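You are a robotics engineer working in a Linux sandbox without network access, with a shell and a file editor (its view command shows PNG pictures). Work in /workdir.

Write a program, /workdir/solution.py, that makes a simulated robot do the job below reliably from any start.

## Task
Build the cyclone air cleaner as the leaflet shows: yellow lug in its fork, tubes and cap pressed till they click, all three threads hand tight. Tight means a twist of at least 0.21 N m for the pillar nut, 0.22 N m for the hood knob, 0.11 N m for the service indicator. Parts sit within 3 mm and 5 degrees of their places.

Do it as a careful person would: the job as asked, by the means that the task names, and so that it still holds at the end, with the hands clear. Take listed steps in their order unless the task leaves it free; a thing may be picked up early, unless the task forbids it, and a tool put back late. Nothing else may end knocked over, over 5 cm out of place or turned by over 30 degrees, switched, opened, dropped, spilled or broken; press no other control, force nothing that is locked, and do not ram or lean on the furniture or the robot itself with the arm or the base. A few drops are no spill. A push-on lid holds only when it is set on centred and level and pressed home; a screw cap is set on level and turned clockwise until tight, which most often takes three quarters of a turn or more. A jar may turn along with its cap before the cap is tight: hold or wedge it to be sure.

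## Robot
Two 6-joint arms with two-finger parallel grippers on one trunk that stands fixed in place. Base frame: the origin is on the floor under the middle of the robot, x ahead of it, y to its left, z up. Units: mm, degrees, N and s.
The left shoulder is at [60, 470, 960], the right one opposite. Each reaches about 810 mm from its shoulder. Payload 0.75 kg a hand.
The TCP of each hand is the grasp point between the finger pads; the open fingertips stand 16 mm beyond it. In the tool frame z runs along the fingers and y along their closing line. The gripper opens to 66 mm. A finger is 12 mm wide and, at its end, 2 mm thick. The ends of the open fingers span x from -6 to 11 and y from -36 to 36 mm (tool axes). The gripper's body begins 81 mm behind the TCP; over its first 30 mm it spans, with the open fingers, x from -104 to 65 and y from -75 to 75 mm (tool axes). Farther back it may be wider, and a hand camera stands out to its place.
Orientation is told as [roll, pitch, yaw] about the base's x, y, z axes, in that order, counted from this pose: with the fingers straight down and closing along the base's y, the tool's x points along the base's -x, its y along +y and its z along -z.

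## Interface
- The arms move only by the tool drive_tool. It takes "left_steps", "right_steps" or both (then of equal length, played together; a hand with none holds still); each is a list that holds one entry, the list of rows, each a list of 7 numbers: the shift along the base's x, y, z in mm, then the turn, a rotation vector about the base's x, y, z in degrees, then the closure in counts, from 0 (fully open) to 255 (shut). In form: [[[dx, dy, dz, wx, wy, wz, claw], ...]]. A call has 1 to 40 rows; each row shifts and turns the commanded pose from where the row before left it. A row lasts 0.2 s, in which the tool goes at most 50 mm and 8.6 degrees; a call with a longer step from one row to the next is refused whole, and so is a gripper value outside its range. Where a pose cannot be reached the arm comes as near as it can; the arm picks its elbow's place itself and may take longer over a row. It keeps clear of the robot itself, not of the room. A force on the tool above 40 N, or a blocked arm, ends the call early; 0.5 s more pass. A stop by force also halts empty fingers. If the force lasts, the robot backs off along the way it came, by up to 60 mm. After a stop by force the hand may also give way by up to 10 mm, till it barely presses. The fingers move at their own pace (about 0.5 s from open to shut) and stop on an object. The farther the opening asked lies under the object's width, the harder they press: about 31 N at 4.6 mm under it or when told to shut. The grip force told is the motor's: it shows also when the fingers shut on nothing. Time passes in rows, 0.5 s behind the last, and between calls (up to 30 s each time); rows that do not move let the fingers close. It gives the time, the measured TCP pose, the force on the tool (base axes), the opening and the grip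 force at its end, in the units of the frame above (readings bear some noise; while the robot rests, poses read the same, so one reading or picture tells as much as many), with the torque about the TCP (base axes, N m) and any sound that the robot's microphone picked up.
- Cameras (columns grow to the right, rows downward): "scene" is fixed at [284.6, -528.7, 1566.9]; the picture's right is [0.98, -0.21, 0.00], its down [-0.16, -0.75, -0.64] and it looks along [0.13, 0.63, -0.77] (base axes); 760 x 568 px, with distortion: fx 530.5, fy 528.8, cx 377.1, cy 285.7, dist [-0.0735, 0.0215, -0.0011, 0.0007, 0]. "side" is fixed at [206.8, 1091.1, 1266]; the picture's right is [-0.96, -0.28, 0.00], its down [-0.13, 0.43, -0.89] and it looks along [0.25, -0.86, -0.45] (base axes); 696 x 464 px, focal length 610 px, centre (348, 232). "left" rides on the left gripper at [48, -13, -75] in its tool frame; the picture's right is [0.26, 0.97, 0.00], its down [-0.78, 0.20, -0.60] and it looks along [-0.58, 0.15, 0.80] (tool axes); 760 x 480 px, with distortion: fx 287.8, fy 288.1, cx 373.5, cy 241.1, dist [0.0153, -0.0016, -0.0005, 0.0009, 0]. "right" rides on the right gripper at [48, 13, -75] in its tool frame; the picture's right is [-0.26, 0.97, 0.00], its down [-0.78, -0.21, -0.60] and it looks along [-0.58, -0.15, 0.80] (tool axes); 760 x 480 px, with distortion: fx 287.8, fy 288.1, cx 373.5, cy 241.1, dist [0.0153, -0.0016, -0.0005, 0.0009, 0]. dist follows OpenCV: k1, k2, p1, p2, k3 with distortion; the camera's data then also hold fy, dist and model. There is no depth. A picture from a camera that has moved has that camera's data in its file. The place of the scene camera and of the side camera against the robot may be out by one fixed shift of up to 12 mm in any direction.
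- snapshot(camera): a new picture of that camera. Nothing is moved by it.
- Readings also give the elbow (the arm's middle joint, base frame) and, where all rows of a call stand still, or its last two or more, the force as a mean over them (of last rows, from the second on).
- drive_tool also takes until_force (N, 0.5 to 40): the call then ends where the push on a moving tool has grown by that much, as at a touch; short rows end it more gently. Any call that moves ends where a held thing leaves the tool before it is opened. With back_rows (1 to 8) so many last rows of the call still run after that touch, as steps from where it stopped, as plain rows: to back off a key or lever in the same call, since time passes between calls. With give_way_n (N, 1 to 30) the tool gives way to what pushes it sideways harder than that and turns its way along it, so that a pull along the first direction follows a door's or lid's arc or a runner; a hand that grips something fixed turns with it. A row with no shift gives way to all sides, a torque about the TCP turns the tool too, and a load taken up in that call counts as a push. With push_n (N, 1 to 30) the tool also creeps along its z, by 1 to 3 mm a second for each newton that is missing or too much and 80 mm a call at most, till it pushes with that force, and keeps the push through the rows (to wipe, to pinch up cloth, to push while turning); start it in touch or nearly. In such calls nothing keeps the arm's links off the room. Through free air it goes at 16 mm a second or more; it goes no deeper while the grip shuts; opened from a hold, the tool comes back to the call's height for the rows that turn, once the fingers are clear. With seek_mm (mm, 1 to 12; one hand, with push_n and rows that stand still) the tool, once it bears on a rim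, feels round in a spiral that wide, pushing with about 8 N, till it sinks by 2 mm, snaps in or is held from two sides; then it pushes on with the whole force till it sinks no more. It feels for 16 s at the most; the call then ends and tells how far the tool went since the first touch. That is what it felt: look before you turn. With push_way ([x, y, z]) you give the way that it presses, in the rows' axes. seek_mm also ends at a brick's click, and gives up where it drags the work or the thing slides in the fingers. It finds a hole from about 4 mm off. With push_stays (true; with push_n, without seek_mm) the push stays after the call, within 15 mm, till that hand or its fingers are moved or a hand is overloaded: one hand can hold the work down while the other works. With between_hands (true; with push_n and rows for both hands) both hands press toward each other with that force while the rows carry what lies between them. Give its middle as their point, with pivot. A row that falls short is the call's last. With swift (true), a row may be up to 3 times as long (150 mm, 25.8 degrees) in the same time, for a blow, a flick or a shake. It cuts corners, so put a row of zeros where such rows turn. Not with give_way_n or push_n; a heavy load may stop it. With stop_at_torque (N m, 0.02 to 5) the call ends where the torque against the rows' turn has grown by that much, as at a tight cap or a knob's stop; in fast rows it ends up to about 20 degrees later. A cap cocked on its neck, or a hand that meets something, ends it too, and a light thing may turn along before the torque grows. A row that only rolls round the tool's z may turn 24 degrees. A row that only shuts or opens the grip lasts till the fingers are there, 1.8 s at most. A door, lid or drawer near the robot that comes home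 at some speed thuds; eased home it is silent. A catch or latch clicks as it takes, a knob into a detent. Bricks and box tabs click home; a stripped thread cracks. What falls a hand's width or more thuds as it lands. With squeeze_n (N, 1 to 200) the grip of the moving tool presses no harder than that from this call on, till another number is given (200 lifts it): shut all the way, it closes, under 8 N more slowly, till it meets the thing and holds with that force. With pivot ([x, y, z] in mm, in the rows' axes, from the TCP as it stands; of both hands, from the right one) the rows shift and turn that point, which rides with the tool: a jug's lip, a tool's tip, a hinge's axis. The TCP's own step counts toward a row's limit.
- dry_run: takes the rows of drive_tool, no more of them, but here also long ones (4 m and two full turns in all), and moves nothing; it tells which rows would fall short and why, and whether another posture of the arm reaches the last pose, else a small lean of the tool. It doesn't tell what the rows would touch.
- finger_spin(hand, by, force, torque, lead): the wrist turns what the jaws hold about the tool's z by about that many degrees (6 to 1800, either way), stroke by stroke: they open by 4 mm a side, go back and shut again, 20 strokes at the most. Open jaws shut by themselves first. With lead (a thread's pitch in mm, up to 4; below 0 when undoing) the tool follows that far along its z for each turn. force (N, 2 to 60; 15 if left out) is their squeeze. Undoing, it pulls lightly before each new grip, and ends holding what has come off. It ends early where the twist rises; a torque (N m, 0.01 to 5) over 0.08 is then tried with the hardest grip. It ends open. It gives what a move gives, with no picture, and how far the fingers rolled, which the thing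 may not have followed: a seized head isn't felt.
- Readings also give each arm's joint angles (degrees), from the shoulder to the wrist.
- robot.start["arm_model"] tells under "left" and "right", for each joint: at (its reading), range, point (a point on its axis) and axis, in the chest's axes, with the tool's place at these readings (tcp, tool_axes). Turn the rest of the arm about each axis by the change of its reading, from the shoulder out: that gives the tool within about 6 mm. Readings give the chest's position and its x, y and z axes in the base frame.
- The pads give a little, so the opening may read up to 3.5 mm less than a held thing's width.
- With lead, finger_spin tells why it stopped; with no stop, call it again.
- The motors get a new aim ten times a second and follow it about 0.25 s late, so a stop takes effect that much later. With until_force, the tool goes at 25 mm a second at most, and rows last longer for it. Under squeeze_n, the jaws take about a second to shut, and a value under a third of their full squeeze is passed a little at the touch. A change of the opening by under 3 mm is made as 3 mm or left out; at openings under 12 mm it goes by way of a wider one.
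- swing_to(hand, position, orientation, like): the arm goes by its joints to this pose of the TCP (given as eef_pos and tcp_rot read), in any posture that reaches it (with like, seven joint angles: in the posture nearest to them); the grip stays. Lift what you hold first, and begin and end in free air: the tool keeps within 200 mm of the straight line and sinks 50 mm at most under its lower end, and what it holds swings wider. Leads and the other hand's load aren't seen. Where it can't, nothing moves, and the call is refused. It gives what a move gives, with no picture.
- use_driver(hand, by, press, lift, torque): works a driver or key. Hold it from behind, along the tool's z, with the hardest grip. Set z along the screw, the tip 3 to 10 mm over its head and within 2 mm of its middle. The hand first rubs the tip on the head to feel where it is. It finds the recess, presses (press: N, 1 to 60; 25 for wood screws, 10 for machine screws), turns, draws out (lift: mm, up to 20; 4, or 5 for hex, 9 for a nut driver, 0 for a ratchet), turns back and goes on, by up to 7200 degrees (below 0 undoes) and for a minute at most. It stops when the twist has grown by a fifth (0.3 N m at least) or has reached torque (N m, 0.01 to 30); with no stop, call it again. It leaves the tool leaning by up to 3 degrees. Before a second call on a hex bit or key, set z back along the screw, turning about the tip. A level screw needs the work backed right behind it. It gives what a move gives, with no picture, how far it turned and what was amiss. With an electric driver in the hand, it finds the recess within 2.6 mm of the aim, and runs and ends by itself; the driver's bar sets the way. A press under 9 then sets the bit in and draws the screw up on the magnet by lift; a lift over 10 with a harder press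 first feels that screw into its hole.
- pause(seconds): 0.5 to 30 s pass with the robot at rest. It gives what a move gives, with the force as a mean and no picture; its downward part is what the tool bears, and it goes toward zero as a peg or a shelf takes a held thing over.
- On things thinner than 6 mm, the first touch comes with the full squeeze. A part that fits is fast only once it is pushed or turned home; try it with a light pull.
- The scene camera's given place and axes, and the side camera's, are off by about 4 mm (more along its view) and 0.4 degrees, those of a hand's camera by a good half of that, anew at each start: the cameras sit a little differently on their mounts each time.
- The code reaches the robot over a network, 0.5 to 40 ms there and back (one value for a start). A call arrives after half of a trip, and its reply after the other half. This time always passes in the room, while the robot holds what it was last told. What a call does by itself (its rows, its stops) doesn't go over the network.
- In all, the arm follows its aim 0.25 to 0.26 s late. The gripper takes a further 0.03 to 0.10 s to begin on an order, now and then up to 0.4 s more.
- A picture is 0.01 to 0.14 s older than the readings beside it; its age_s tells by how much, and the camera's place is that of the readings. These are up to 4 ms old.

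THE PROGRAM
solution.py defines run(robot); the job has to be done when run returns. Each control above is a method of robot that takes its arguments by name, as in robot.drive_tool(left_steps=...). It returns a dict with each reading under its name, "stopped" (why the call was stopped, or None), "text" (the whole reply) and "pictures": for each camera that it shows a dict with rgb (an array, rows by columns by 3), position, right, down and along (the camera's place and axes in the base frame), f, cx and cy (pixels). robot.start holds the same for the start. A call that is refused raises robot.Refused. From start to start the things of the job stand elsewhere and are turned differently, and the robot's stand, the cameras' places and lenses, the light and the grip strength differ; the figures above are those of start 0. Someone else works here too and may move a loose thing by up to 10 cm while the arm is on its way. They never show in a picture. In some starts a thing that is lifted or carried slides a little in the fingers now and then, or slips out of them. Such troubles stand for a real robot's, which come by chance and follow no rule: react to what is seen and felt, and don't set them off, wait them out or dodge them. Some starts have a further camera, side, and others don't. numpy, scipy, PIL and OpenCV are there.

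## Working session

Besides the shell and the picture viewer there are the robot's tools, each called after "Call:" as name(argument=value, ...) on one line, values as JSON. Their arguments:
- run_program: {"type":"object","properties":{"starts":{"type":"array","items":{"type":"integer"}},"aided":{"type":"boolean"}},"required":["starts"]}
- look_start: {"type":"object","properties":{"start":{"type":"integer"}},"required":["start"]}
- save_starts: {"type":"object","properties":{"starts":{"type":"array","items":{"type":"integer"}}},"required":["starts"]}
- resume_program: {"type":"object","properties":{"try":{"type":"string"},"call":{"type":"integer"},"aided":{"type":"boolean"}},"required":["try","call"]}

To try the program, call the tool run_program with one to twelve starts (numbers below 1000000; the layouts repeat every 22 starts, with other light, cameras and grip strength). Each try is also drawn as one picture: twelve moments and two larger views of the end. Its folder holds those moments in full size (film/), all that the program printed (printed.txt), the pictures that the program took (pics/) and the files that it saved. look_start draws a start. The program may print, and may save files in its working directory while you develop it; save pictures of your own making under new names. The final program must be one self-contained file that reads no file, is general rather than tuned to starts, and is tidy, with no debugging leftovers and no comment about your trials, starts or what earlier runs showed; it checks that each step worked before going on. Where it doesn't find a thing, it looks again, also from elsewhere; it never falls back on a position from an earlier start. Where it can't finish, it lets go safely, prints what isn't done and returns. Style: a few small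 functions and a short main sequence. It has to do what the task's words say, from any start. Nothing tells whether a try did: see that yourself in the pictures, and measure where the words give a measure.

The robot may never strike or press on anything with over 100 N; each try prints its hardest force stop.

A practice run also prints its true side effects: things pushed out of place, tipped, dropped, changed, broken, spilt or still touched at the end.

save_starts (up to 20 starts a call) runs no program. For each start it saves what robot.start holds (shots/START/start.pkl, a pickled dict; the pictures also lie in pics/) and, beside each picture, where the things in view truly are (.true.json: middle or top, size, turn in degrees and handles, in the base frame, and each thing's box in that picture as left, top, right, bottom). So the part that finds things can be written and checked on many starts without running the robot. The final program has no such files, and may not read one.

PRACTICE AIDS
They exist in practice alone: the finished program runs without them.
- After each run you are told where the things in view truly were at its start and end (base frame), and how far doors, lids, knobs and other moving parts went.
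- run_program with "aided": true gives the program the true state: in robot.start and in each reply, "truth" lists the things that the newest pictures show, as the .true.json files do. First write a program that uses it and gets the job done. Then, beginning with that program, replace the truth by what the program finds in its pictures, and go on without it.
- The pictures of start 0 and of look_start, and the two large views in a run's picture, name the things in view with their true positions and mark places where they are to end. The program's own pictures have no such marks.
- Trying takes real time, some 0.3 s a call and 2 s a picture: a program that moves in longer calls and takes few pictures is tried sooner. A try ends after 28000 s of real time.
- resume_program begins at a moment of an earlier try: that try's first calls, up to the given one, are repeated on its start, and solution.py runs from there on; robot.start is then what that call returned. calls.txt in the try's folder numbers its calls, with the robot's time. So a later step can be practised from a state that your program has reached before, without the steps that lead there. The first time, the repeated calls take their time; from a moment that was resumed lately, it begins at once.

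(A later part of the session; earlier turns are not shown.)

```bash
cd /workdir/dev; cat src/55_find.py src/60_bench.py
```

```text
# ---------------------------------------------------------------- finding parts

CELL, LAYERS = 3, np.array([4, 14, 24, 46, 62, 84])
# The ways in which a part may rest: its tilt and the height of its middle over the bench.
RESTING = {"cap": [(0, 7)], "safety element": [(0, 29), (90, 26)],
           "nut": [(97, 8), (0, 58)], "indicator": [(90, 14), (0, 33), (180, 24)],
           "washer": [(0, 3), (0, 24)], "knob": [(0, 11), (0, 28), (90, 18), (180, 11)],
           "tube": [(90, 13.5), (0, 23), (0, 33), (180, 23)]}


def placed(kind, middle, yaw=0, lean=0):
    part = Part(kind, shift(middle) @ turn("z", yaw) @ turn("y", lean))
    part.pose = part.pose @ shift(0, 0, -part.height / 2)
    return part


def best_views(views, part, others, count=5):
    """The views that show the part largest and least hidden."""
    def worth(view):
        points = part.middle + 0.5 * part.size * grid((-1, 0, 1), (-1, 0, 1), (0.2,))
        far = norm(points - view.eye, axis=1)
        clear = cast(others, view.eye, unit(points - view.eye))[0] > far - 5
        return (view.shows(points) & clear).mean() ** 2 * (view.eye[2] - part.middle[2]) / far.mean() ** 2

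    return sorted(views, key=worth, reverse=True)[:count]


def disc(radius):
    return cv2.getStructuringElement(cv2.MORPH_ELLIPSE, (2 * (radius // CELL) + 1,) * 2)


class Chart:
    """The colours that the views agree on, in level layers over a stretch of the bench."""

    def __init__(self, views, level, low, high):
        self.views, self.level, self.low = views, level, np.array(low)
        self.cells = np.moveaxis(np.mgrid[low[0]:high[0]:CELL, low[1]:high[1]:CELL], 0, -1)
        self.layers = []
        for z in level + LAYERS:
            points = np.dstack([self.cells, np.full(self.cells.shape[:2], z)])
            total, count = 0, 1e-3
            for view in views:
                pixels, drop = view.project(points), view.eye[2] - z
                weight = sample(view.free, pixels) * (drop / norm(points - view.eye, axis=-1)) ** 5 * 300 / drop
                weight = weight[..., None].astype(np.float32)
                total, count = total + weight * view.colours(sample(view.smooth, pixels)), count + weight
            self.layers.append(np.moveaxis(total / count, -1, 0).copy())
        self.bare = cv2.morphologyEx(np.uint8(self.layers[0][GREEN] > 0.5), cv2.MORPH_OPEN, disc(5))
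        self.bench = cv2.fillConvexPoly(0 * self.bare, cv2.convexHull(cv2.findNonZero(self.bare)), 1)

    def at(self, image, points):
        return sample(image, (points[..., 1::-1] - self.low[::-1]) / CELL)

    def clutter(self, known):
        """Cells under large things that are no known parts."""
        covered = self.layers[0][GREEN] < 0.25
        for part in known:
            eyes = np.c_[self.cells.reshape(-1, 2), np.full(covered.size, self.level + 300)]
            covered &= cast([part], eyes, -UP)[1].reshape(covered.shape) == GREEN
        return cv2.morphologyEx(np.uint8(covered), cv2.MORPH_OPEN, disc(48))

    def likeness(self, part):
        """For each cell, how much the chart there looks like this part, which stands over the origin."""
        steps = np.arange(-(part.size // CELL) - 4, part.size // CELL + 5) * CELL
        depth, colour = (v.reshape(len(steps), -1) for v in cast([part], grid(steps, steps, [200]), -UP))
        layer = abs(np.minimum(depth, 200)[..., None] + LAYERS - 195).argmin(-1)
        total, count = 0, 0
        for k, c in {*zip(layer.ravel(), colour.ravel())}:
            inner = (layer == k) & (colour == c)
            if c not in (GREEN, HOLE):
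                around = cv2.dilate(np.uint8(inner), np.ones((7, 7))) * (colour == GREEN)
                kernel, share = inner / inner.sum() - 0.6 * around / max(around.sum(), 1), np.sqrt(inner.sum())
                total, count = total + share * cv2.filter2D(self.layers[k][c], -1, kernel), count + share
        return total / count

    def guesses(self, kind, lean, height, known, count):
        """The likeliest places and turns of a part that rests in one way."""
        yaws = np.arange(0, 360, 15) if lean % 180 or kind in ("rack", "canister", "head") else np.zeros(1)
        maps = np.array([self.likeness(placed(kind, (0, 0, height), yaw, lean)) for yaw in yaws])
        middles = np.dstack([self.cells, np.full(maps.shape[1:], self.level + height)])
        maps *= cv2.dilate(self.bench, disc(6)) * (1 - self.clutter(known) if kind in RESTING else 1)
        maps *= np.minimum(*(norm(self.cells - shoulder(side)[:2], axis=-1) for side in (-1, 1))) < 790
        for part in known:
            near = norm(middles - part.middle, axis=-1) < part.size
            maps[:, near] *= part.distance(middles[near] + 2 * UP) > -4
        for _ in range(count):
            k, *cell = np.unravel_index(maps.argmax(), maps.shape)
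            guess = placed(kind, middles[*cell], yaws[k], lean)
            if maps[k, *cell] < 0.08:
                return
            yield guess
            maps[np.multiply.outer(abs(wrap(yaws - yaws[k])) < 50, norm(middles - guess.middle, axis=-1) < 14)] = 0

    def fits(self, guesses, known, reaches):
        """Fits from these guesses that can stand where they are, best first.

        It counts against a fit that it is tipped, and against a tube that it lies by a sheet of paper.
        """
        white = (self.layers[0][PALE] - self.layers[0][DARK]).clip(0)
        paper, fits = cv2.blur(self.clutter(known) * white, (25, 25)), []
        for guess in guesses:
            views = best_views(self.views, guess, known)
            for tipping in (1,) if guess.kind in ("rack", "canister") else (0.1, 25):
                part = fit(guess, views, known, (20, 20, 6, tipping, tipping, 30), reaches=reaches)
                tipped = min(abs(tilt(part.pose) - lean) for lean in (0, 90, 97, 180))
                part.quality *= 1 - 0.08 * ramp(tipped, 1, 5) - self.at(paper, part.middle) * (part.kind == "tube")
                if part.quality > 0.12 and stands_free(part, known, self.level):
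                    fits.append(part)
        return sorted(fits, key=lambda part: -part.quality - 0.02 * part.pose[2, 2])

    def find(self, kind, known, count=1):
        """The parts of a kind that fit the pictures best and do not overlap known parts."""
        ways = RESTING.get(kind, [(0, Part(kind, None).height / 2)])
        guesses = [guess for lean, height in ways
                   for guess in self.guesses(kind, lean, height, known, 4 + (6 + 4 * count) * (lean % 180 > 0))]
        for rack in (part for part in known if part.kind == "rack"):
            over = [guess for guess in guesses if rack.distance(np.r_[guess.middle[:2], self.level + 5]) < 5]
            guesses += [Part(kind, shift(0, 0, self.level + 18 - guess.lowest) @ guess.pose) for guess in over]
            if kind in ("tube", "indicator", "nut"):
                guesses += [Part(kind, rack.pose @ shift(x, y, 10)) for x, y in rack.solids[1:9, :2]]
        likely, found = [], []
        for part in self.fits(guesses, known, (8, 5, 3, 1.5, 1)):
            if len(likely) < count + 4 and all(norm(part.middle - other.middle) > 20 for other in likely):
                likely.append(part)
        for part in self.fits([twin for part in likely for twin in look_alikes(part)], known, (6, 3, 2, 1)):
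            if len(found) < count and stands_free(part, found, self.level):
                found.append(grounded(part, self.level))
        return found


def grounded(part, level):
    """The part, lifted or lowered onto the bench or the rack if it was fitted only a little off them."""
    for deck in (level, level + 18):
        if abs(part.lowest - deck) < 3.5:
            part.pose = shift(0, 0, deck - part.lowest) @ part.pose
    return part


def stands_free(part, others, level):
    """Whether a part can be where it was fitted: on or near the bench, and not inside anything."""
    rims = part.rims
    core = np.vstack([rims, (rims + part.middle) / 2]) if part.kind in ("tube", "knob") else rims
    foot = rims[rims[:, 2] < part.lowest + 3] + 5 * UP
    inside = any(norm(part.middle - other.middle) < (21 if other.kind == part.kind else 10)
                 or (other.distance(core) < -2.5).mean() > 0.08 or (other.distance(foot) < -3).mean() > 0.5
                 for other in others)
    return -5 < part.lowest - level < 34 and not inside


def flips(part):
    """The part turned end for end, if it then looks much the same."""
    changes = [turn("z", 180)] if part.kind in ("canister", "rack") else []
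    if part.kind in ("tube", "knob"):
        changes = [shift(0, 0, part.height + along) @ turn("y", 180) for along in (-3, 3)]
    return [Part(part.kind, part.pose @ change) for change in changes]


def look_alikes(part):
    """A part in its pose, in nearby ones, and flipped."""
    yaws = (0, -9, -4, 4, 9) if part.kind in RESTING and tilt(part.pose) > 45 else (0,)
    return [Part(part.kind, moved(part.pose, [0, 0, 0, 0, 0, yaw])) for yaw in yaws] + flips(part)


def rightly_turned(part, views, others):
    """The part; if it is the head, turned by up to a twelfth of a turn to where its holes are seen."""
    if part.kind != "head":
        return part
    seen = max((fit(Part("head", part.pose @ turn("z", yaw)), views, others, (4, 4, 3, 0.5, 0.5, 12), reaches=(6, 4, 2, 1))
                for yaw in range(-24, 25, 12)), key=lambda head: head.quality)
    return Part("head", part.pose @ turn("z", between(part.pose, seen.pose)[5]))


def lug_votes(head, views, others):
    """For each sixth of a turn, how much the views speak for the head's lug being there."""
    spots = apply(head.pose @ turn("z", np.arange(0, 360, 60)), grid((-3, 3), (-74, -78), (17.5,))).reshape(-1, 3)
    votes = np.zeros(len(spots))
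    for view in views:
        clear = cast([head, *others], view.eye, unit(spots - view.eye))[0] > norm(spots - view.eye, axis=1) - 2
        yellow = view.colours(sample(view.smooth, view.project(spots)))[:, YELLOW]
        votes = votes + (view.shows(spots) & clear) * (yellow - 0.2)
    return votes.reshape(6, -1).mean(1)


# ---------------------------------------------------------------- the bench: what is where, and how to get around it

CORNERS = (210, -560), (900, 880)
# Survey poses: a point, and the tool's lean, roll and sway there.
SURVEY = {
    "left": [(320, 680, 950, 15, -135, -15), (430, 180, 1090, 15, -135, 25), (300, 540, 1070, 0, -95, 15),
             (470, 470, 1050, -20, -70, 5), (230, 600, 1130, -10, -10, -25), (270, 210, 1070, -10, 25, 10),
             (470, 410, 1020, 30, 90, -25), (560, 280, 1040, 10, 100, -20), (250, 310, 1070, 25, 125, -5),
             (530, 590, 1110, 30, 140, 15)],
    "right": [(460, -410, 1110, -10, 135, 20), (520, -120, 980, 25, 140, -10), (360, -400, 1000, 15, 110, -10),
              (460, -370, 960, 20, 50, 20), (450, -330, 1110, -5, 40, -20), (240, -360, 1130, 0, -10, 5),
              (440, -160, 1070, 10, -65, 25), (270, -210, 1080, 30, -55, -10), (450, -370, 1020, 25, -135, 25),
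              (430, -10, 940, 30, -135, -5)]}


@cache
def hand_points(gap):
    """Points on the fingers, and points on the gripper's body and wrist, in the tool frame."""
    fingers = []
    for z in (16, 10, 3, -6, -18, -32, -48, -64):
        low, high, inner, outer = (np.interp(-z, -FINGER[:, 0], column) for column in FINGER[:, 1:].T)
        across = np.array([inner, outer]) + gap / 2
        fingers.append(grid(np.linspace(low, high, 3), np.r_[across, -across], [z]))
    body = [grid(np.linspace(-104, 65, 8), np.linspace(-75, 75, 7), [-81]),
            grid(np.linspace(-112, 65, 5), (-75, 0, 75), (-115, -150)), grid((-35, 35), (-35, 35), (-190, -230))]
    return np.vstack(fingers), np.vstack(body)


def strain(arm, poses):
    """Joint angles for tool poses, and how awkward each posture is: infinitely so where it is out of reach."""
    q, possible = inverse(arm.side, poses)
    cost = (2 * ramp(q[..., 2], 60, 25) ** 2 + (q[..., 3] / 80) ** 2 + 0.3 * (q[..., 5] / 120) ** 2
            + ramp(q[..., 4], 40, 14) + ramp(q[..., 4], 100, 116)
            + 4 * ramp(q[..., 1], 60, 69) + 2 * ramp(q[..., 2], 130, 150) + 2 * ramp(abs(q[..., 5]), 145, 164))
    return q, np.where(possible, cost, np.inf)


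class Bench:
    """Both arms and all that they have seen."""

    def __init__(self, robot):
        self.arms = self.left, self.right = Arm(robot, "left"), Arm(robot, "right")
        self.parts, self.fitted, self.reserved, self.steps = [], [], [], STEPS

    def go_home(self, arm):
        self.travel(arm, forward(arm.side, arm.home))

    def tour(self):
        """Pictures of the whole bench from both hands; poses too near to a known part are left out."""
        views = []
        for arm in self.arms:
            for *point, lean, roll, sway in SURVEY[arm.name]:
                pose = outward(arm.side, point, lean, roll, sway)
                with suppress(Trouble):
                    if not self.parts or self.hand_room(arm, pose, arm.gap) > 25:
                        self.travel(arm, pose)
                        views.append(arm.look())
        return views

    def survey(self):
        """Calibrate the arms and find all parts; those that are not clearly seen count as lost."""
        views = self.tour()
        pairs, corners = matches(views), CORNERS
        self.level = calibrate(self.arms, views, pairs)
        self.chart = Chart(views, self.level, *corners)
        for kind in SHAPES:
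            if kind == "cap":
                self.level = sharpen(self.arms, views, pairs, self.parts, self.level)
                self.chart = Chart(views, self.level, *corners)
            count = 6 if kind == "tube" else 1
            unseen = [placed(kind, (480, 0, self.level - 200)) for _ in range(count)]
            self.parts += (self.chart.find(kind, self.parts, count) + unseen)[:count]
        self.map_out()
        self.find_lug(views)
        for part in self.parts:
            part.quality *= part.quality > 0.3

    def map_out(self):
        """Note the stretch of bench that the parts stand on, in the rack's axes, and how high the things behind may be."""
        rims = np.vstack([part.rims for part in self.parts if part.quality > 0.38])
        self.area = np.quantile(apply(inv(self.part("rack").pose), rims)[:, :2], (0, 1), axis=0) + [(0, 0), (0, 70)]
        behind = self.chart.cells[..., 0] > rims[:, 0].min() + 110
        depth = CELL * cv2.distanceTransform(self.chart.clutter(self.parts) * behind, cv2.DIST_L2, 3)
        self.skyline = np.where(depth > 0, np.minimum(6 + 2.2 * depth, 290), 0) * np.maximum.accumulate(self.chart.bench, 0)

    def find_lug(self, views):
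        """The head looks much the same every sixth of a turn: take the turn that has yellow where the lug should be."""
        head = self.part("head")
        votes = lug_votes(head, views, self.others(head))
        note('lug', votes)  # DEV
        if np.diff(np.sort(votes))[-1] < 0.8:
            votes += lug_votes(head, self.look_at(head, 4, 230), self.others(head))
        head.pose = head.pose @ turn("z", 60 * votes.argmax())

    def part(self, kind):
        return next((part for part in self.parts if part.kind == kind), None)

    def others(self, *parts):
        return [part for part in self.parts if part not in parts]

    @property
    def relay(self):
        """The spot on the rack that both hands reach."""
        return apply(self.part("rack").pose, (0, 70, 18))[0]

    def loose(self):
        return [part for part in self.others(*self.fitted) if part.kind in HOLDS]

    @contextmanager
    def keeping_clear(self, shapes):
        """Meanwhile nothing is set down where these shapes are."""
        before, self.reserved = self.reserved, self.reserved + shapes
        try:
            yield
        finally:
            self.reserved = before

    def follow(self, part, views, quality):
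        """Where a part of the assembly is seen well enough, move the whole assembly to where that part is seen."""
        spread = (20, 20, 0.3, 0.01, 0.01, 10 if part.kind in ("canister", "head") else 0.01)
        seen = fit(part, views, self.others(part), spread)
        note('  follow', part.kind, 'q %.2f' % seen.quality, between(part.pose, seen.pose)[[0, 1, 5]])  # DEV
        if seen.quality > quality:
            change = moved(part.pose, between(part.pose, seen.pose) * [1, 1, 0, 0, 0, 1]) @ inv(part.pose)
            for member in (self.part("canister"), *self.fitted):
                member.pose = change @ member.pose
        return seen.quality > quality

    def room(self, points, *ignored, limit=50):
        """How far points are from the parts, the clutter and the robot's stand, up to a limit."""
        flat = points.reshape(-1, 3)
        skyline = self.chart.at(self.skyline, flat)
        room = np.where(skyline > 0, (flat[:, 2] - self.level - skyline) / 2, limit).clip(max=limit)
        room = np.minimum(room, np.maximum(flat[:, 0] - 205, flat[:, 2] - 840))
        low, high = flat.min(0), flat.max(0)
        for part in self.others(*ignored):
            middle = part.middle
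            if norm(middle - middle.clip(low, high)) < part.size + limit:
                near = np.flatnonzero(np.square(flat - middle) @ np.ones(3) < np.square(part.size + room.clip(0)))
                room[near] = np.minimum(room[near], part.distance(flat[near]))
        return room.reshape(points.shape[:-1])

    def hand_room(self, arm, poses, gap, *ignored, limit=30):
        """The room that the fingers, the hand and the forearm have in each pose; fingertips may touch the bench."""
        fingers, body = (apply(poses, points) for points in hand_points(round(gap)))
        wrist = apply(poses, [(0, 0, -HAND)])
        forearm = wrist + unit(shoulder(arm.side) + 100 * UP - wrist) * np.arange(40, 200, 30)[:, None]
        rooms = [self.room(points, *ignored, limit=limit + margin).min(-1) - margin
                 for points, margin in ((fingers, 0), (body, 8), (forearm, 40))]
        return np.min([*rooms, 8 * (fingers[..., 2].min(-1) - self.level + 1), body[..., 2].min(-1) - self.level - 4], 0)

    def travel(self, arm, pose):
        """Swing to a pose, by way of higher ones where something is in the way; the other arm goes home first."""
        other = self.right if arm is self.left else self.left
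        if abs(other.q - other.home).max() > 10 and not np.allclose(pose, forward(arm.side, arm.home)):
            self.go_home(other)
        ends, routes = (arm.q, inverse(arm.side, pose)[0]), []
        if not self.parts:
            return arm.swing(ends[1])
        for rises in sorted(itertools.product((0, 50, 110, 180, 260), repeat=2), key=sum):
            stops = [ends[0], *(arm.raised(q, rise) for q, rise in zip(ends, rises) if rise), ends[1]]
            poses = forward(arm.side, np.vstack([np.linspace(a, b, int(abs(a - b).max() / 4) + 6)
                                                 for a, b in itertools.pairwise(stops)]))
            room = self.hand_room(arm, poses, arm.gap, arm.held)
            if arm.held:
                load = apply(poses @ arm.grasp, Part(arm.held.kind, np.eye(4)).rims[::3])
                room = np.minimum.reduce([room, self.room(load, arm.held).min(-1), load[..., 2].min(-1) - self.level])
            away = norm(poses[:, None, :3, 3] - poses[[0, -1], :3, 3], axis=-1)
            wanted = np.minimum(room[[0, -1]] - 4 + 0.15 * away, 28).min(1)
            routes.append(((room - wanted).min(), stops))
            if routes[-1][0] > 0:
                break
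        spare, stops = max(routes, key=lambda route: route[0])
        if spare < -18:
            raise Trouble("there is no free way for the arm")
        for q in stops[1:]:
            arm.swing(q)

    def viewpoints(self, arm, part, distance):
        """Tool poses that show a part above the fingers from this far, their costs and their sight lines."""
        turns = grid((-20, 0, 20, 40, 55), range(-150, 151, 30), (-25, 0, 25))
        focus = apply(arm.mount, distance * unit(np.array([0, -0.38, 1])))[0]
        poses = outward(arm.side, part.middle, *turns.T) @ shift(-focus)
        q, cost = strain(arm, poses)
        q, poses, cost = q[cost < 9], poses[cost < 9], cost[cost < 9]
        eyes = (poses @ arm.mount)[:, :3, 3]
        sight = unit(part.middle - eyes)
        top = part.middle + UP * abs(part.pose[2, 2]) * part.height / 2
        hidden = cast(self.others(part), eyes, unit(top - eyes))[0] < norm(top - eyes, axis=1) - 5
        cost += 4 * hidden + 3 * (1 + sight[:, 2]) + abs(q - arm.q).max(1) / 200
        return poses, np.where(self.hand_room(arm, poses, arm.gap) > 18, cost, np.inf), sight

    def look_at(self, part, count, distance, arm=None):
        """Pictures of a part from several sides, by default with the nearer arm."""
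        arm = arm or min(self.arms, key=lambda arm: norm(part.middle - shoulder(arm.side)))
        options = [self.viewpoints(arm, part, distance + more) for more in (0, 60, 140)]
        poses, cost, sight = map(np.concatenate, zip(*[(p, c + 1.5 * k, s) for k, (p, c, s) in enumerate(options)]))
        views = []
        for _ in range(count + 3):
            if len(views) < count and np.isfinite(cost).any():
                best = cost.argmin()
                cost = cost + 5 * ramp(norm(sight - sight[best], axis=1), 0.8, 0)
                with suppress(Trouble):
                    self.travel(arm, poses[best])
                    views.append(arm.look())
        if not views:
            raise Trouble(f"the {part.kind} is out of the cameras' reach")
        return views

    def surface(self, place, *ignored):
        """The height of whatever is topmost at a place."""
        return self.level + max(400 - cast(self.others(*ignored), [(*place, self.level + 400)], -UP)[0][0], 0)

    def spot(self, part, views, corners, others):
        """The best fit of a part: within these corners of the bench, on top of the assembly, or askew where it was left."""
        found = Chart(views, self.level, *corners).find(part.kind, others)
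        stud = self.part("canister").middle[:2]
        deck = self.surface(stud + (30, 0), part)
        if deck > self.level + 30 and part.kind in HOLDS:
            found += Chart(views, deck, stud - 150, stud + 150).find(part.kind, others)
            found = [seen for seen in found if seen.middle[2] < deck or norm(seen.middle[:2] - stud) < 80]
        left = fit(part, best_views(views, part, others), others, (10, 10, 10, 15, 15, 15))
        left.quality -= 0.03
        return max([*found, left if left.quality > 0.37 else Part(part.kind, part.pose)], key=lambda seen: seen.quality)

    def search(self, part):
        """Find a part that is not where it was thought to be: nearby, or else anywhere on the bench."""
        group = [self.part("canister"), *self.fitted] if part.kind == "canister" else [part]
        place, reach = part.middle[:2], 125 + part.size
        views = self.look_at(placed("washer", (*place, self.surface(place, *group) + 15)), 4, 300)
        seen = self.spot(part, views, (place - reach, place + reach), self.others(*group))
        note('SEARCH', tell(seen), true(part.kind, seen.middle))  # DEV
        if seen.quality < 0.3:
            views += self.tour()
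            seen = self.spot(part, views, CORNERS, self.others(*group))
            note('SEARCH ALL', tell(seen))  # DEV
        change, part.quality = seen.pose @ inv(part.pose), seen.quality
        if not seen.quality:
            raise Trouble(f"the {part.kind} is nowhere to be seen")
        for member in group:
            member.pose = change @ member.pose
        if part.kind == "head":
            self.find_lug(views)
```

```bash
cd /workdir/dev; cat src/70_plan.py src/75_handle.py src/77_fetch.py
```

```text
# ---------------------------------------------------------------- choosing grips and places

SPINS = turn("z", np.arange(0, 360, 10))
PALM = grid((-104, 65), (-75, 75), [-81], [1])
SKEWS = (0, -12, 12, -24, 24, -36, 36, -48, 48)
LEANS = (0, 10, 20, 30, 38, 45, 52, 60, 75, 90, 105, 120, 135)


@dataclass
class Hold:
    """How a kind of part is gripped: the pads' height for a grip along and across its axis, its width there, and
    how far the hand may lean off the axis."""
    along: float
    across: float
    width: float
    lean: float
    weight: float = 0
    squeeze: float = 200


HOLDS = {"cap": Hold(7.5, 8, 48.6, 45), "indicator": Hold(30, 28, 26, 135), "safety element": Hold(46, 38, 52, 135, 0.04),
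         "main element": Hold(74, 77, 34, 52, 0.15), "washer": Hold(0, 0, 30, 38, squeeze=10),
         "nut": Hold(18, 12, 30, 135, 0.1), "head": Hold(72, 72, 26, 52, 0.15), "tube": Hold(34, 32, 27, 135),
         "hood": Hold(27, 28, 36, 52, 0.08), "knob": Hold(11, 11, 36, 135)}


@dataclass(order=True)
class Move:
    """A way to carry a part: the arm, the tool's pose in the part's frame, the part's pose at the end, and the angle
    by which the closing fingers have to turn the part."""
    cost: float = np.inf
    part: Part = field(default=None, compare=False)
    arm: Arm = field(default=None, compare=False)
    grip: np.ndarray = field(default=None, compare=False)
    goal: np.ndarray = field(default=None, compare=False)
    skew: float = 0


def pinch(kind, lean):
    """The tool's pose in a part's frame that pinches it across its axis, leaning off the axis by an angle."""
    tips = 0.5 + 5 * (abs(np.sin(np.radians(lean))) + abs(np.cos(np.radians(lean))))
    height = HOLDS[kind].along if abs(lean) < 25 else HOLDS[kind].across
    deeper = 3 * ramp(abs(90 - abs(lean)), 45, 25)
    return shift(0, 0, max(height, tips)) @ turn("y", lean) @ DOWN @ shift(deeper * UP - PAD)


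def grips(part, most):
    """The grips that lean off the part's axis by so much at most; beyond 90 degrees, also those from end to end."""
    found = [pinch(part.kind, lean) for lean in sorted({*LEANS, *np.negative(LEANS)}, key=abs) if abs(lean) <= most]
    if most > 90 and part.height < 50:
        found += [shift(0, 0, part.height / 2) @ turn("x", side) @ shift(-PAD) for side in (-90, 90)]
    return found


def grip_width(part, grip):
    return part.height if abs(grip[2, 1]) > 0.7 else HOLDS[part.kind].width


def opening(part, grip, skew=0):
    return min(66, grip_width(part, grip) + 11 + 0.6 * abs(skew))


def skewed(part, grip, skew):
    """The part's pose after it has been turned on the bench about the spot that the pads grip."""
    spot = apply(part.pose @ grip, PAD)[0]
    return shift(spot) @ turn("z", skew) @ shift(-spot) @ part.pose


def pose_cost(bench, arm, poses, gap=None, *ignored, margin=0):
    """How awkward tool poses are; with a gap given, also how cramped."""
    cost = (tilt(-poses) / 60) ** 2 + (poses[..., 2, 1] / 0.2) ** 2
    cost[(cost > 8) | ((poses[..., 2, :] @ PALM.T).min(-1) < bench.level + 2)] = np.inf
    if np.isfinite(cost).any():
        cost[cost < 9] += strain(arm, poses[cost < 9])[1]
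    if gap is not None and np.isfinite(cost).any():
        room = bench.hand_room(arm, poses[np.isfinite(cost)], gap, *ignored, limit=12) - margin
        cost[np.isfinite(cost)] += np.where(room > -3.5, 5 * np.exp(-room.clip(-4) / 3), np.inf)
    return cost


def hands(bench, part):
    return list(itertools.product(bench.arms, grips(part, HOLDS[part.kind].lean)))


def taking_costs(bench, part, *ignored, skews=SKEWS):
    """What it costs to take a part, for each arm and grip, each skew and each turn about the part's axis."""
    skews = skews if abs(part.pose[2, 2]) < 0.5 and part.height < 50 else [0]

    def costs(arm, grip, skew):
        poses = skewed(part, grip, skew) @ SPINS @ grip
        missed = sum(4 * ramp(norm((poses - miss) * [1, 1, 1, 0.02], axis=(1, 2)), 0.9, 0) for miss in part.misses)
        odd = abs(skew) / 3 + 3 * abs(grip[2, 1])
        return pose_cost(bench, arm, poses, opening(part, grip, skew), part, *ignored) + missed + odd

    return np.array([[costs(arm, grip, skew) for skew in skews] for arm, grip in hands(bench, part)])


def fitting_costs(bench, part, step):
    """What it costs to set a part in, for each arm and grip and each turn; on a thread, the wrist needs room to turn."""
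    costs = np.full((len(hands(bench, part)), len(SPINS)), np.inf)
    for k, grip in enumerate(grips(part, step.lean)):
        poses = step.seat(bench) @ SPINS @ grip
        q, arriving = strain(bench.left, shift(step.above * UP) @ poses)
        wound = 0 if step.lean else 9 * ramp(q[:, 5], 80, 30)
        margin = 4 if part.kind == "tube" else 0
        costs[k] = pose_cost(bench, bench.left, poses, opening(part, grip), part, margin=margin) + arriving / 2 + wound
    return costs


def fitting_move(bench, part, step):
    """The best way for the left arm to carry a part straight to its seat; only the head has to arrive in one turn."""
    costs = taking_costs(bench, part, skews=[0])[:, 0, :, None] + fitting_costs(bench, part, step)[:, None]
    if part.kind == "head":
        costs[:, ~np.eye(len(SPINS), dtype=bool)] = np.inf
    hand, i, j = np.unravel_index(costs.argmin(), costs.shape)
    arm, grip = hands(bench, part)[hand]
    return Move(costs.min(), part, arm, SPINS[i] @ grip, step.seat(bench) @ SPINS[j] @ inv(SPINS[i]))


def free_spots(bench, part, radius):
    """Well-spread spots on the bench or the rack where a part can be set down, and what speaks against each."""
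    rack, spots = bench.part("rack"), grid(range(220, 760, 12), range(-420, 760, 12), [bench.level])
    inset = ((apply(inv(rack.pose), spots)[:, None, :2] - bench.area) * [[1], [-1]]).min((1, 2))
    deck = apply(rack.pose, grid([0], [54] if radius > 40 else (6, 32, 58, 84, 110), [18]))
    inside = inset > 25 + radius / 2
    spots, brink = np.vstack([spots[inside], deck]), np.r_[ramp(inset[inside], 90, 30), np.zeros(len(deck))]
    column, on_rack = spots[:, None] + np.outer((2, 15, 40), UP), spots[:, 2] > bench.level + 9
    room = np.where(on_rack, *(bench.room(column, part, ground, limit=150).min(1) for ground in (rack, None))) - radius
    room = np.min([room, *(ghost.distance(spots * [1, 1, 0] + (bench.level + 2) * UP) - radius for ghost in bench.reserved)], 0)
    tower = norm((spots - bench.part("canister").middle)[:, :2], axis=1) - radius
    cost, chosen = 0.5 * on_rack + 1.5 * brink + 2 * ramp(room, 45, 8) + 1.5 * ramp(tower, 180, 100), []
    for k in np.argsort(cost + abs(spots[:, 1]) / 150):
        if room[k] > 8 and (norm(spots[chosen] - spots[k], axis=1) > 24 + abs(spots[k, 1]) / 6).all():
            chosen.append(k)
    return spots[chosen], cost[chosen]


def resting_places(bench, part):
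    """Poses in which a part can wait, standing or lying, and the toll for a stop in each."""
    places, tolls = [], []
    if part.kind != "indicator":
        spots, cost = free_spots(bench, part, part.radius)
        places, tolls = [shift(spots)], [cost + 2 * (part.kind == "tube")]
    if part.kind in ("tube", "nut", "indicator", "knob"):
        lean, height = next(way for way in RESTING[part.kind] if way[0] % 180)
        spots, cost = free_spots(bench, part, part.size)
        places.append((shift(spots)[:, None] @ SPINS[::2] @ placed(part.kind, (0, 0, height), 0, lean).pose).reshape(-1, 4, 4))
        tolls.append(np.repeat(cost, len(SPINS[::2])))
    return np.concatenate(places), np.concatenate(tolls) + 3


def hop_costs(first, costs, tolls, extra=0):
    """The least cost between one end of a part's journey and each resting place, with up to two stops between them."""
    least = (costs + first).min(1) + extra
    for _ in range(2):
        least = np.minimum(least, (costs + (costs + (least + tolls)[:, None]).min(0)).min(1))
    return least


def parking_move(bench, part, for_long=False):
    """The first move of the cheapest journey to a part's seat on which it is set down and taken anew at least once.

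    Resting places are only checked for room once they turn out to lie on that journey.
    """
    step = next(step for step in bench.steps[len(bench.fitted):] if step.kind == part.kind)
    options, (places, tolls) = hands(bench, part), resting_places(bench, part)
    taking, last = taking_costs(bench, part), fitting_costs(bench, part, step).min(1)
    if last.min() > 9:
        last[:len(grips(part, step.lean))] = 5
    turns = np.stack([pose_cost(bench, arm, places[:, None] @ (SPINS @ grip)) for arm, grip in options], 1)
    first, endwise, unchecked = taking.min((1, 2)), [1.5 * abs(grip[2, 1]) for _, grip in options], np.ones(len(places), bool)
    lingering = 9 * for_long * ramp(norm(places[:, :3, 3] - bench.relay, axis=1) - part.size, 170, 80)
    while len(places):
        costs = turns.min(2) + endwise
        onward = tolls + hop_costs(last, costs, tolls)
        through = hop_costs(first, costs, tolls, lingering) + onward
        batch = [k for k in np.argsort(through) if unchecked[k] and through[k] < through.min() + 0.5][:12]
        if not batch:
            costs += first + (onward + lingering)[:, None]
            place, hand = np.unravel_index(costs.argmin(), costs.shape)
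            (arm, grip), (skew, i) = options[hand], divmod(taking[hand].argmin(), len(SPINS))
            goal = places[place] @ SPINS[turns[place, hand].argmin()] @ inv(SPINS[i])
            return Move(costs.min(), part, arm, SPINS[i] @ grip, goal, SKEWS[skew])
        for hand, (arm, grip) in enumerate(options):
            turns[batch, hand] = pose_cost(bench, arm, places[batch, None] @ (SPINS @ grip), opening(part, grip), part)
        unchecked[batch] = False
    return Move()


# ---------------------------------------------------------------- taking and putting down

def close_on(bench, move):
    """Put the open fingers around a part, off centre if it is cramped, and shut them; tells whether they hold it."""
    arm, part, grip = move.arm, move.part, move.grip
    part.pose = skewed(part, grip, move.skew)
    ways = [(part.pose @ grip @ shift(0, aside, 0), opening(part, grip, move.skew) - less)
            for aside, less in ((0, 0), (-1.5, 0), (1.5, 0), (-3, 0), (3, 0), (0, 5))]
    pose, gap = max(ways, key=lambda way: min(bench.hand_room(arm, *way, part).round(), 2))
    arm.grip(gap)
    arm.settle(pose @ shift(0, 0, -26), 2.5)
    if part.kind == "washer":
        arm.settle(shift(3 * UP) @ pose, 1.3, step=10)
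        arm.glide(shift(-UP) @ pose)
    else:
        arm.settle(pose, 1.3, step=10)
    arm.grip(0, squeeze_n=HOLDS[part.kind].squeeze)
    off = between(inv(grip), inv(arm.pose) @ part.pose)
    note('  gap', arm.gap, 'grasp off', off)  # DEV
    if not -6 < arm.gap - grip_width(part, grip) < 3:
        part.misses += (pose,)
        draw_back(arm, opening(part, grip))
        return False
    arm.held, arm.load, arm.taken_at = part, HOLDS[part.kind].weight, pose
    arm.grasp = moved(inv(grip), off * [1, 0, 1, 0, 1, 0])
    return True


def draw_back(arm, gap):
    arm.grip(gap)
    arm.held, arm.load = None, 0
    arm.glide(arm.backed_off(arm.pose, 50), 15)
    arm.grip(66)


def let_go(arm):
    arm.held.pose = arm.pose @ arm.grasp
    draw_back(arm, opening(arm.held, inv(arm.grasp)))


def take(bench, move):
    """Have a last look at a part from just over it, and grip it unless it has moved; where that fails, find it anew."""
    arm, part = move.arm, move.part
    pose, hover = skewed(part, move.grip, move.skew) @ move.grip, 35 + part.radius
    bench.travel(arm, arm.backed_off(pose, 135 if part.kind == "nut" else hover))
    if part.kind == "nut":
        arm.glide(arm.backed_off(pose, hover), 15)
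    views, others = [arm.look()], bench.others(part)
    seen, *flipped = (fit(guess, views, others, (20, 20, 1, 2, 2, 30))
                      for guess in (rightly_turned(part, views, others), *flips(part)))
    if flipped: note('  flips %.2f' % seen.quality, *['%.2f' % f.quality for f in flipped])  # DEV
    seen = next((other for other in flipped if other.quality > seen.quality + 0.04), seen)
    note('  hover q %.2f' % seen.quality, seen.middle - part.middle, true(part.kind, part.middle))  # DEV
    if seen.quality > 0.15:
        spin = between(part.pose, seen.pose)[3:] @ seen.pose[:3, 2] * (part.kind != "head")
        planned, part.pose = part.pose, seen.pose @ turn("z", -spin)
        if norm(between(planned, part.pose)) > 12:
            return False
        if close_on(bench, move):
            return True
    bench.search(part)
    return False


def check_hand(bench, arm, view):
    """See how the part really sits in the fingers, as it was taken or slid; returns how well it is seen."""
    part = arm.held
    part.pose = rightly_turned(Part(part.kind, view.tool @ arm.grasp), [view], bench.others(part)).pose
    tipping = 0.2 if part.kind == "washer" else 8
    firm, slid = (fit(part, [view], bench.others(part), spread, view.tool[:3, :3], reaches) for spread, reaches in (
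        ((0.7, 0.2, 0.3, 0.2, 0.5, 0.2), (3, 2, 1, 1)), ((4, 0.3, 3, 0.3, tipping, 0.3), (8, 5, 3, 2, 1, 1))))
    seen = slid if slid.quality > 1.1 * firm.quality + 0.03 else firm
    note('in hand q %.2f %.2f' % (firm.quality, slid.quality), *[between(arm.grasp, inv(view.tool) @ s.pose) for s in (firm, slid)], tell(seen), true(part.kind, seen.middle))  # DEV
    if seen.quality > 0.12:
        part.pose, arm.grasp = seen.pose, inv(view.tool) @ seen.pose
    return seen.quality


def check_way_up(bench, arm, view, quality):
    """Make sure that the held part would not be seen much better the other way up."""
    for guess in flips(arm.held):
        seen = fit(guess, [view], bench.others(arm.held), (4, 0.3, 3, 0.3, 8, 0.3), view.tool[:3, :3])
        note('  flip in hand %.2f %.2f' % (quality, seen.quality))  # DEV
        if seen.quality > quality + 0.12:
            arm.grasp = inv(view.tool) @ seen.pose
            raise Trouble(f"the {arm.held.kind} is held the wrong way up")


def bring(bench, arm, pose):
    """Lift the held part, off the pillar if it is on it, carry it to a little over a pose, and look."""
    place = (arm.pose @ arm.grasp - bench.part("canister").pose)[:3, 3]
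    rise = max(215 - place[2], 0) if norm(place[:2]) < 25 else 50
    arm.glide(forward(arm.side, arm.raised(arm.q, rise)), 10)
    bench.travel(arm, forward(arm.side, arm.raised(inverse(arm.side, pose @ inv(arm.grasp))[0], 25)))
    view = arm.look()
    check_way_up(bench, arm, view, check_hand(bench, arm, view))
    return view


def set_down(bench, arm, goal):
    bring(bench, arm, shift(10 * UP) @ goal)
    arm.settle(shift(8 * UP) @ goal @ inv(arm.grasp), 2)
    arm.glide(shift(-UP) @ goal @ inv(arm.grasp), 4)
    note('  down', between(goal, arm.pose @ arm.grasp), arm.force)  # DEV
    let_go(arm)


def park(bench, move):
    """Set a part down where it is easier to take."""
    note('PARK', tell(move.part), move.arm.name, 'cost %.1f lean %.0f skew %d ends %d' % (move.cost, tilt(move.grip @ DOWN), move.skew, abs(move.grip[2, 1]) > .5), move.goal[:3, 3], 'tilt %.0f' % tilt(move.goal))  # DEV
    if take(bench, move):
        set_down(bench, move.arm, move.goal)


def put_aside(bench, arm):
    """Set the held part down on a free spot, or else where it was taken."""
    part, grip = arm.held, inv(arm.grasp)
    goals, costs = resting_places(bench, part)
    goals = (goals[:, None] @ SPINS[::3]).reshape(-1, 4, 4)
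    costs = pose_cost(bench, arm, goals @ grip, opening(part, grip), part) + np.repeat(costs, len(SPINS[::3]))
    set_down(bench, arm, goals[costs.argmin()] if np.isfinite(costs).any() else arm.taken_at @ arm.grasp)


def lies_on(upper, lower):
    return upper.middle[2] > lower.middle[2] + 4 and np.isfinite(cast([lower], upper.rims, -UP)[0]).mean() > 0.15


def obstacles(bench, part, move):
    """The parts that lie on this one, that keep the hand from it, or that leave no room to hand it over."""
    near = [other for other in bench.loose() if other is not part]
    near.sort(key=lambda other: other.distance(part.middle))
    yield from (other for other in near if lies_on(other, part))
    cost = taking_costs(bench, part).min()
    if cost > 12:
        yield from (other for other in near[:3] if taking_costs(bench, part, other).min() + 7 < cost)
    if move.cost > cost + 20:
        yield from sorted((other for other in near if other.distance(bench.relay) < 30 + part.radius),
                          key=lambda other: other.distance(bench.relay))


def make_way(bench, part, move=None, waiting=()):
    """Move a part to a handier place, or first what stands in the way of that; tells whether there was such a move."""
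    move = move or parking_move(bench, part, for_long=True)
    for obstacle in obstacles(bench, part, move) if len(waiting) < 2 else ():
        for clearing in ("hood", "cap") if obstacle not in waiting else ():
            with bench.keeping_clear([Part(clearing, shift(*part.middle[:2], bench.level))]):
                if make_way(bench, obstacle, waiting=(*waiting, part)):
                    return True
    if np.isfinite(move.cost):
        park(bench, move)
    return np.isfinite(move.cost)


def fetch(bench, step):
    """Get a part for this step into the left hand, gripped so that it can be fitted; returns the move."""
    for attempt in range(10):
        parts = [part for part in bench.loose() if part.kind == step.kind]
        parts.sort(key=lambda part: norm(part.middle - shoulder(bench.left.side)))
        move = min(Move() if any(lies_on(other, part) for other in bench.loose()) else fitting_move(bench, part, step)
                   for part in parts[:3])
        note('FETCH', tell(move.part or parts[0]), 'cost %.1f' % move.cost, 'lean %.0f' % tilt(move.grip @ DOWN) if move.arm else '')  # DEV
        if move.cost > 8 + attempt and not move.cost < (detour := parking_move(bench, parts[0])).cost + attempt:
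            if not make_way(bench, parts[0], detour):
                bench.search(parts[0])
        elif take(bench, move):
            return move
    raise Trouble(f"the {step.kind} can't be picked up")


def gather(bench):
    """Move the parts that the cleaner, once it has grown tall, would keep the hands from."""
    tower = [Part(step.kind, step.seat(bench)) for step in STEPS]
    for part in 2 * [part for part in bench.loose() if part.kind in ("tube", "hood", "knob")]:
        bench.parts += tower
        cost = taking_costs(bench, part).min()
        cut_off = cost > 5 and cost > taking_costs(bench, part, *tower).min() + 5
        bench.parts = bench.others(*tower)
        if cut_off:
            make_way(bench, part)


# ---------------------------------------------------------------- drawing the canister within reach

def misplacement(bench, poses):
    """By how much the canister's stud, port or outlet is too far off for the left hand to work on from straight above,
    or too near to where that hand has to lean to reach a part behind it."""
    spots = (apply(poses, [(0, 0, 0), (-112.5, 0, 0), (110.5, 0, 0)]) - shoulder(-1))[..., :2]
    excess = norm(spots, axis=-1) - [500, 560, 580]
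    for part in bench.loose():
        way = (part.middle - shoulder(-1))[:2]
        if norm(way) > 650 and part.middle[1] > 20 and part.height < 50:
            excess = np.maximum(excess, [175, 130, 130] - norm(spots - way + 70 * unit(way), axis=-1))
    return excess.max(-1).clip(0)


def in_the_way(bench, path):
    """The things that the canister's plate would run into on its way through these poses."""
    swept = apply(path[1:], grid(np.linspace(-140, 140, 24), np.linspace(-75, 75, 14), [8])).reshape(-1, 3)
    return [part for part in bench.others(bench.part("canister")) if part.distance(swept).min() < 6]


def best_pull(bench):
    """The cheapest way to slide the canister by its rim: the tool's first and last pose, and the canister's poses."""
    canister, best = bench.part("canister"), (np.inf,)
    for heading in range(60, 240, 10):
        way = turn("z", heading)[:3, 0]
        path = shift(np.outer(range(0, 260, 10), way)) @ canister.pose
        path = path[:misplacement(bench, path[1:]).argmin() + 2]
        cost = len(path) / 6 + misplacement(bench, path[-1]) / 3
        cost += sum(99 if part.kind == "rack" else part.size / 25 for part in in_the_way(bench, path))
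        for spin, sway in itertools.product((-90, 90), (0, 10, 20)):
            grip = (shift(canister.pose[:3, 3] + 68 * way + 72 * UP) @ turn("z", heading) @ turn("y", sway)
                    @ turn("z", spin) @ DOWN @ shift(-PAD))
            ends = path[[0, -1]] @ inv(canister.pose) @ grip
            total = cost + sway / 5 + strain(bench.left, ends)[1].sum()
            if total < best[0] and canister.distance(apply(grip, hand_points(26)[0])).min() > 6:
                best = total, ends, path
    if len(best) == 1:
        raise Trouble("the canister is out of reach")
    note('PULL cost %.1f' % best[0], best[2][-1, :2, 3] - canister.pose[:2, 3], 'sway %.0f' % tilt(best[1][0] @ DOWN), [p.kind for p in in_the_way(bench, best[2])])  # DEV
    return best[1:]


def pull(bench, start, end):
    """Pinch the canister's rim, slide it, and look where it has got to."""
    arm, canister = bench.left, bench.part("canister")
    bench.travel(arm, arm.backed_off(start, 55))
    planned = canister.middle
    if not bench.follow(canister, [arm.look()], 0.3):
        return bench.search(canister)
    start = shift(canister.middle - planned) @ start
    arm.grip(26)
    arm.settle(start @ shift(0, 0, -25), 2)
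    arm.settle(start, 2, 10)
    arm.grip(0)
    arm.glide(end, 5)
    canister.pose = shift((arm.pose - start)[:3, 3] * [1, 1, 0]) @ canister.pose
    arm.swing(arm.q)
    draw_back(arm, 26)
    if not bench.follow(canister, bench.look_at(canister, 2, 260, arm), 0.35):
        bench.search(canister)


def pull_closer(bench):
    """Clear the way, and slide the canister to where the left hand can work on it."""
    canister = bench.part("canister")
    for _ in range(4):
        if misplacement(bench, canister.pose) < 15:
            break
        ends, path = best_pull(bench)
        with bench.keeping_clear([Part("canister", pose) for pose in path[::-3]]):
            for _ in range(12):
                if not any(make_way(bench, part) for part in in_the_way(bench, path) if part.kind in HOLDS):
                    break
        pull(bench, *ends)
```

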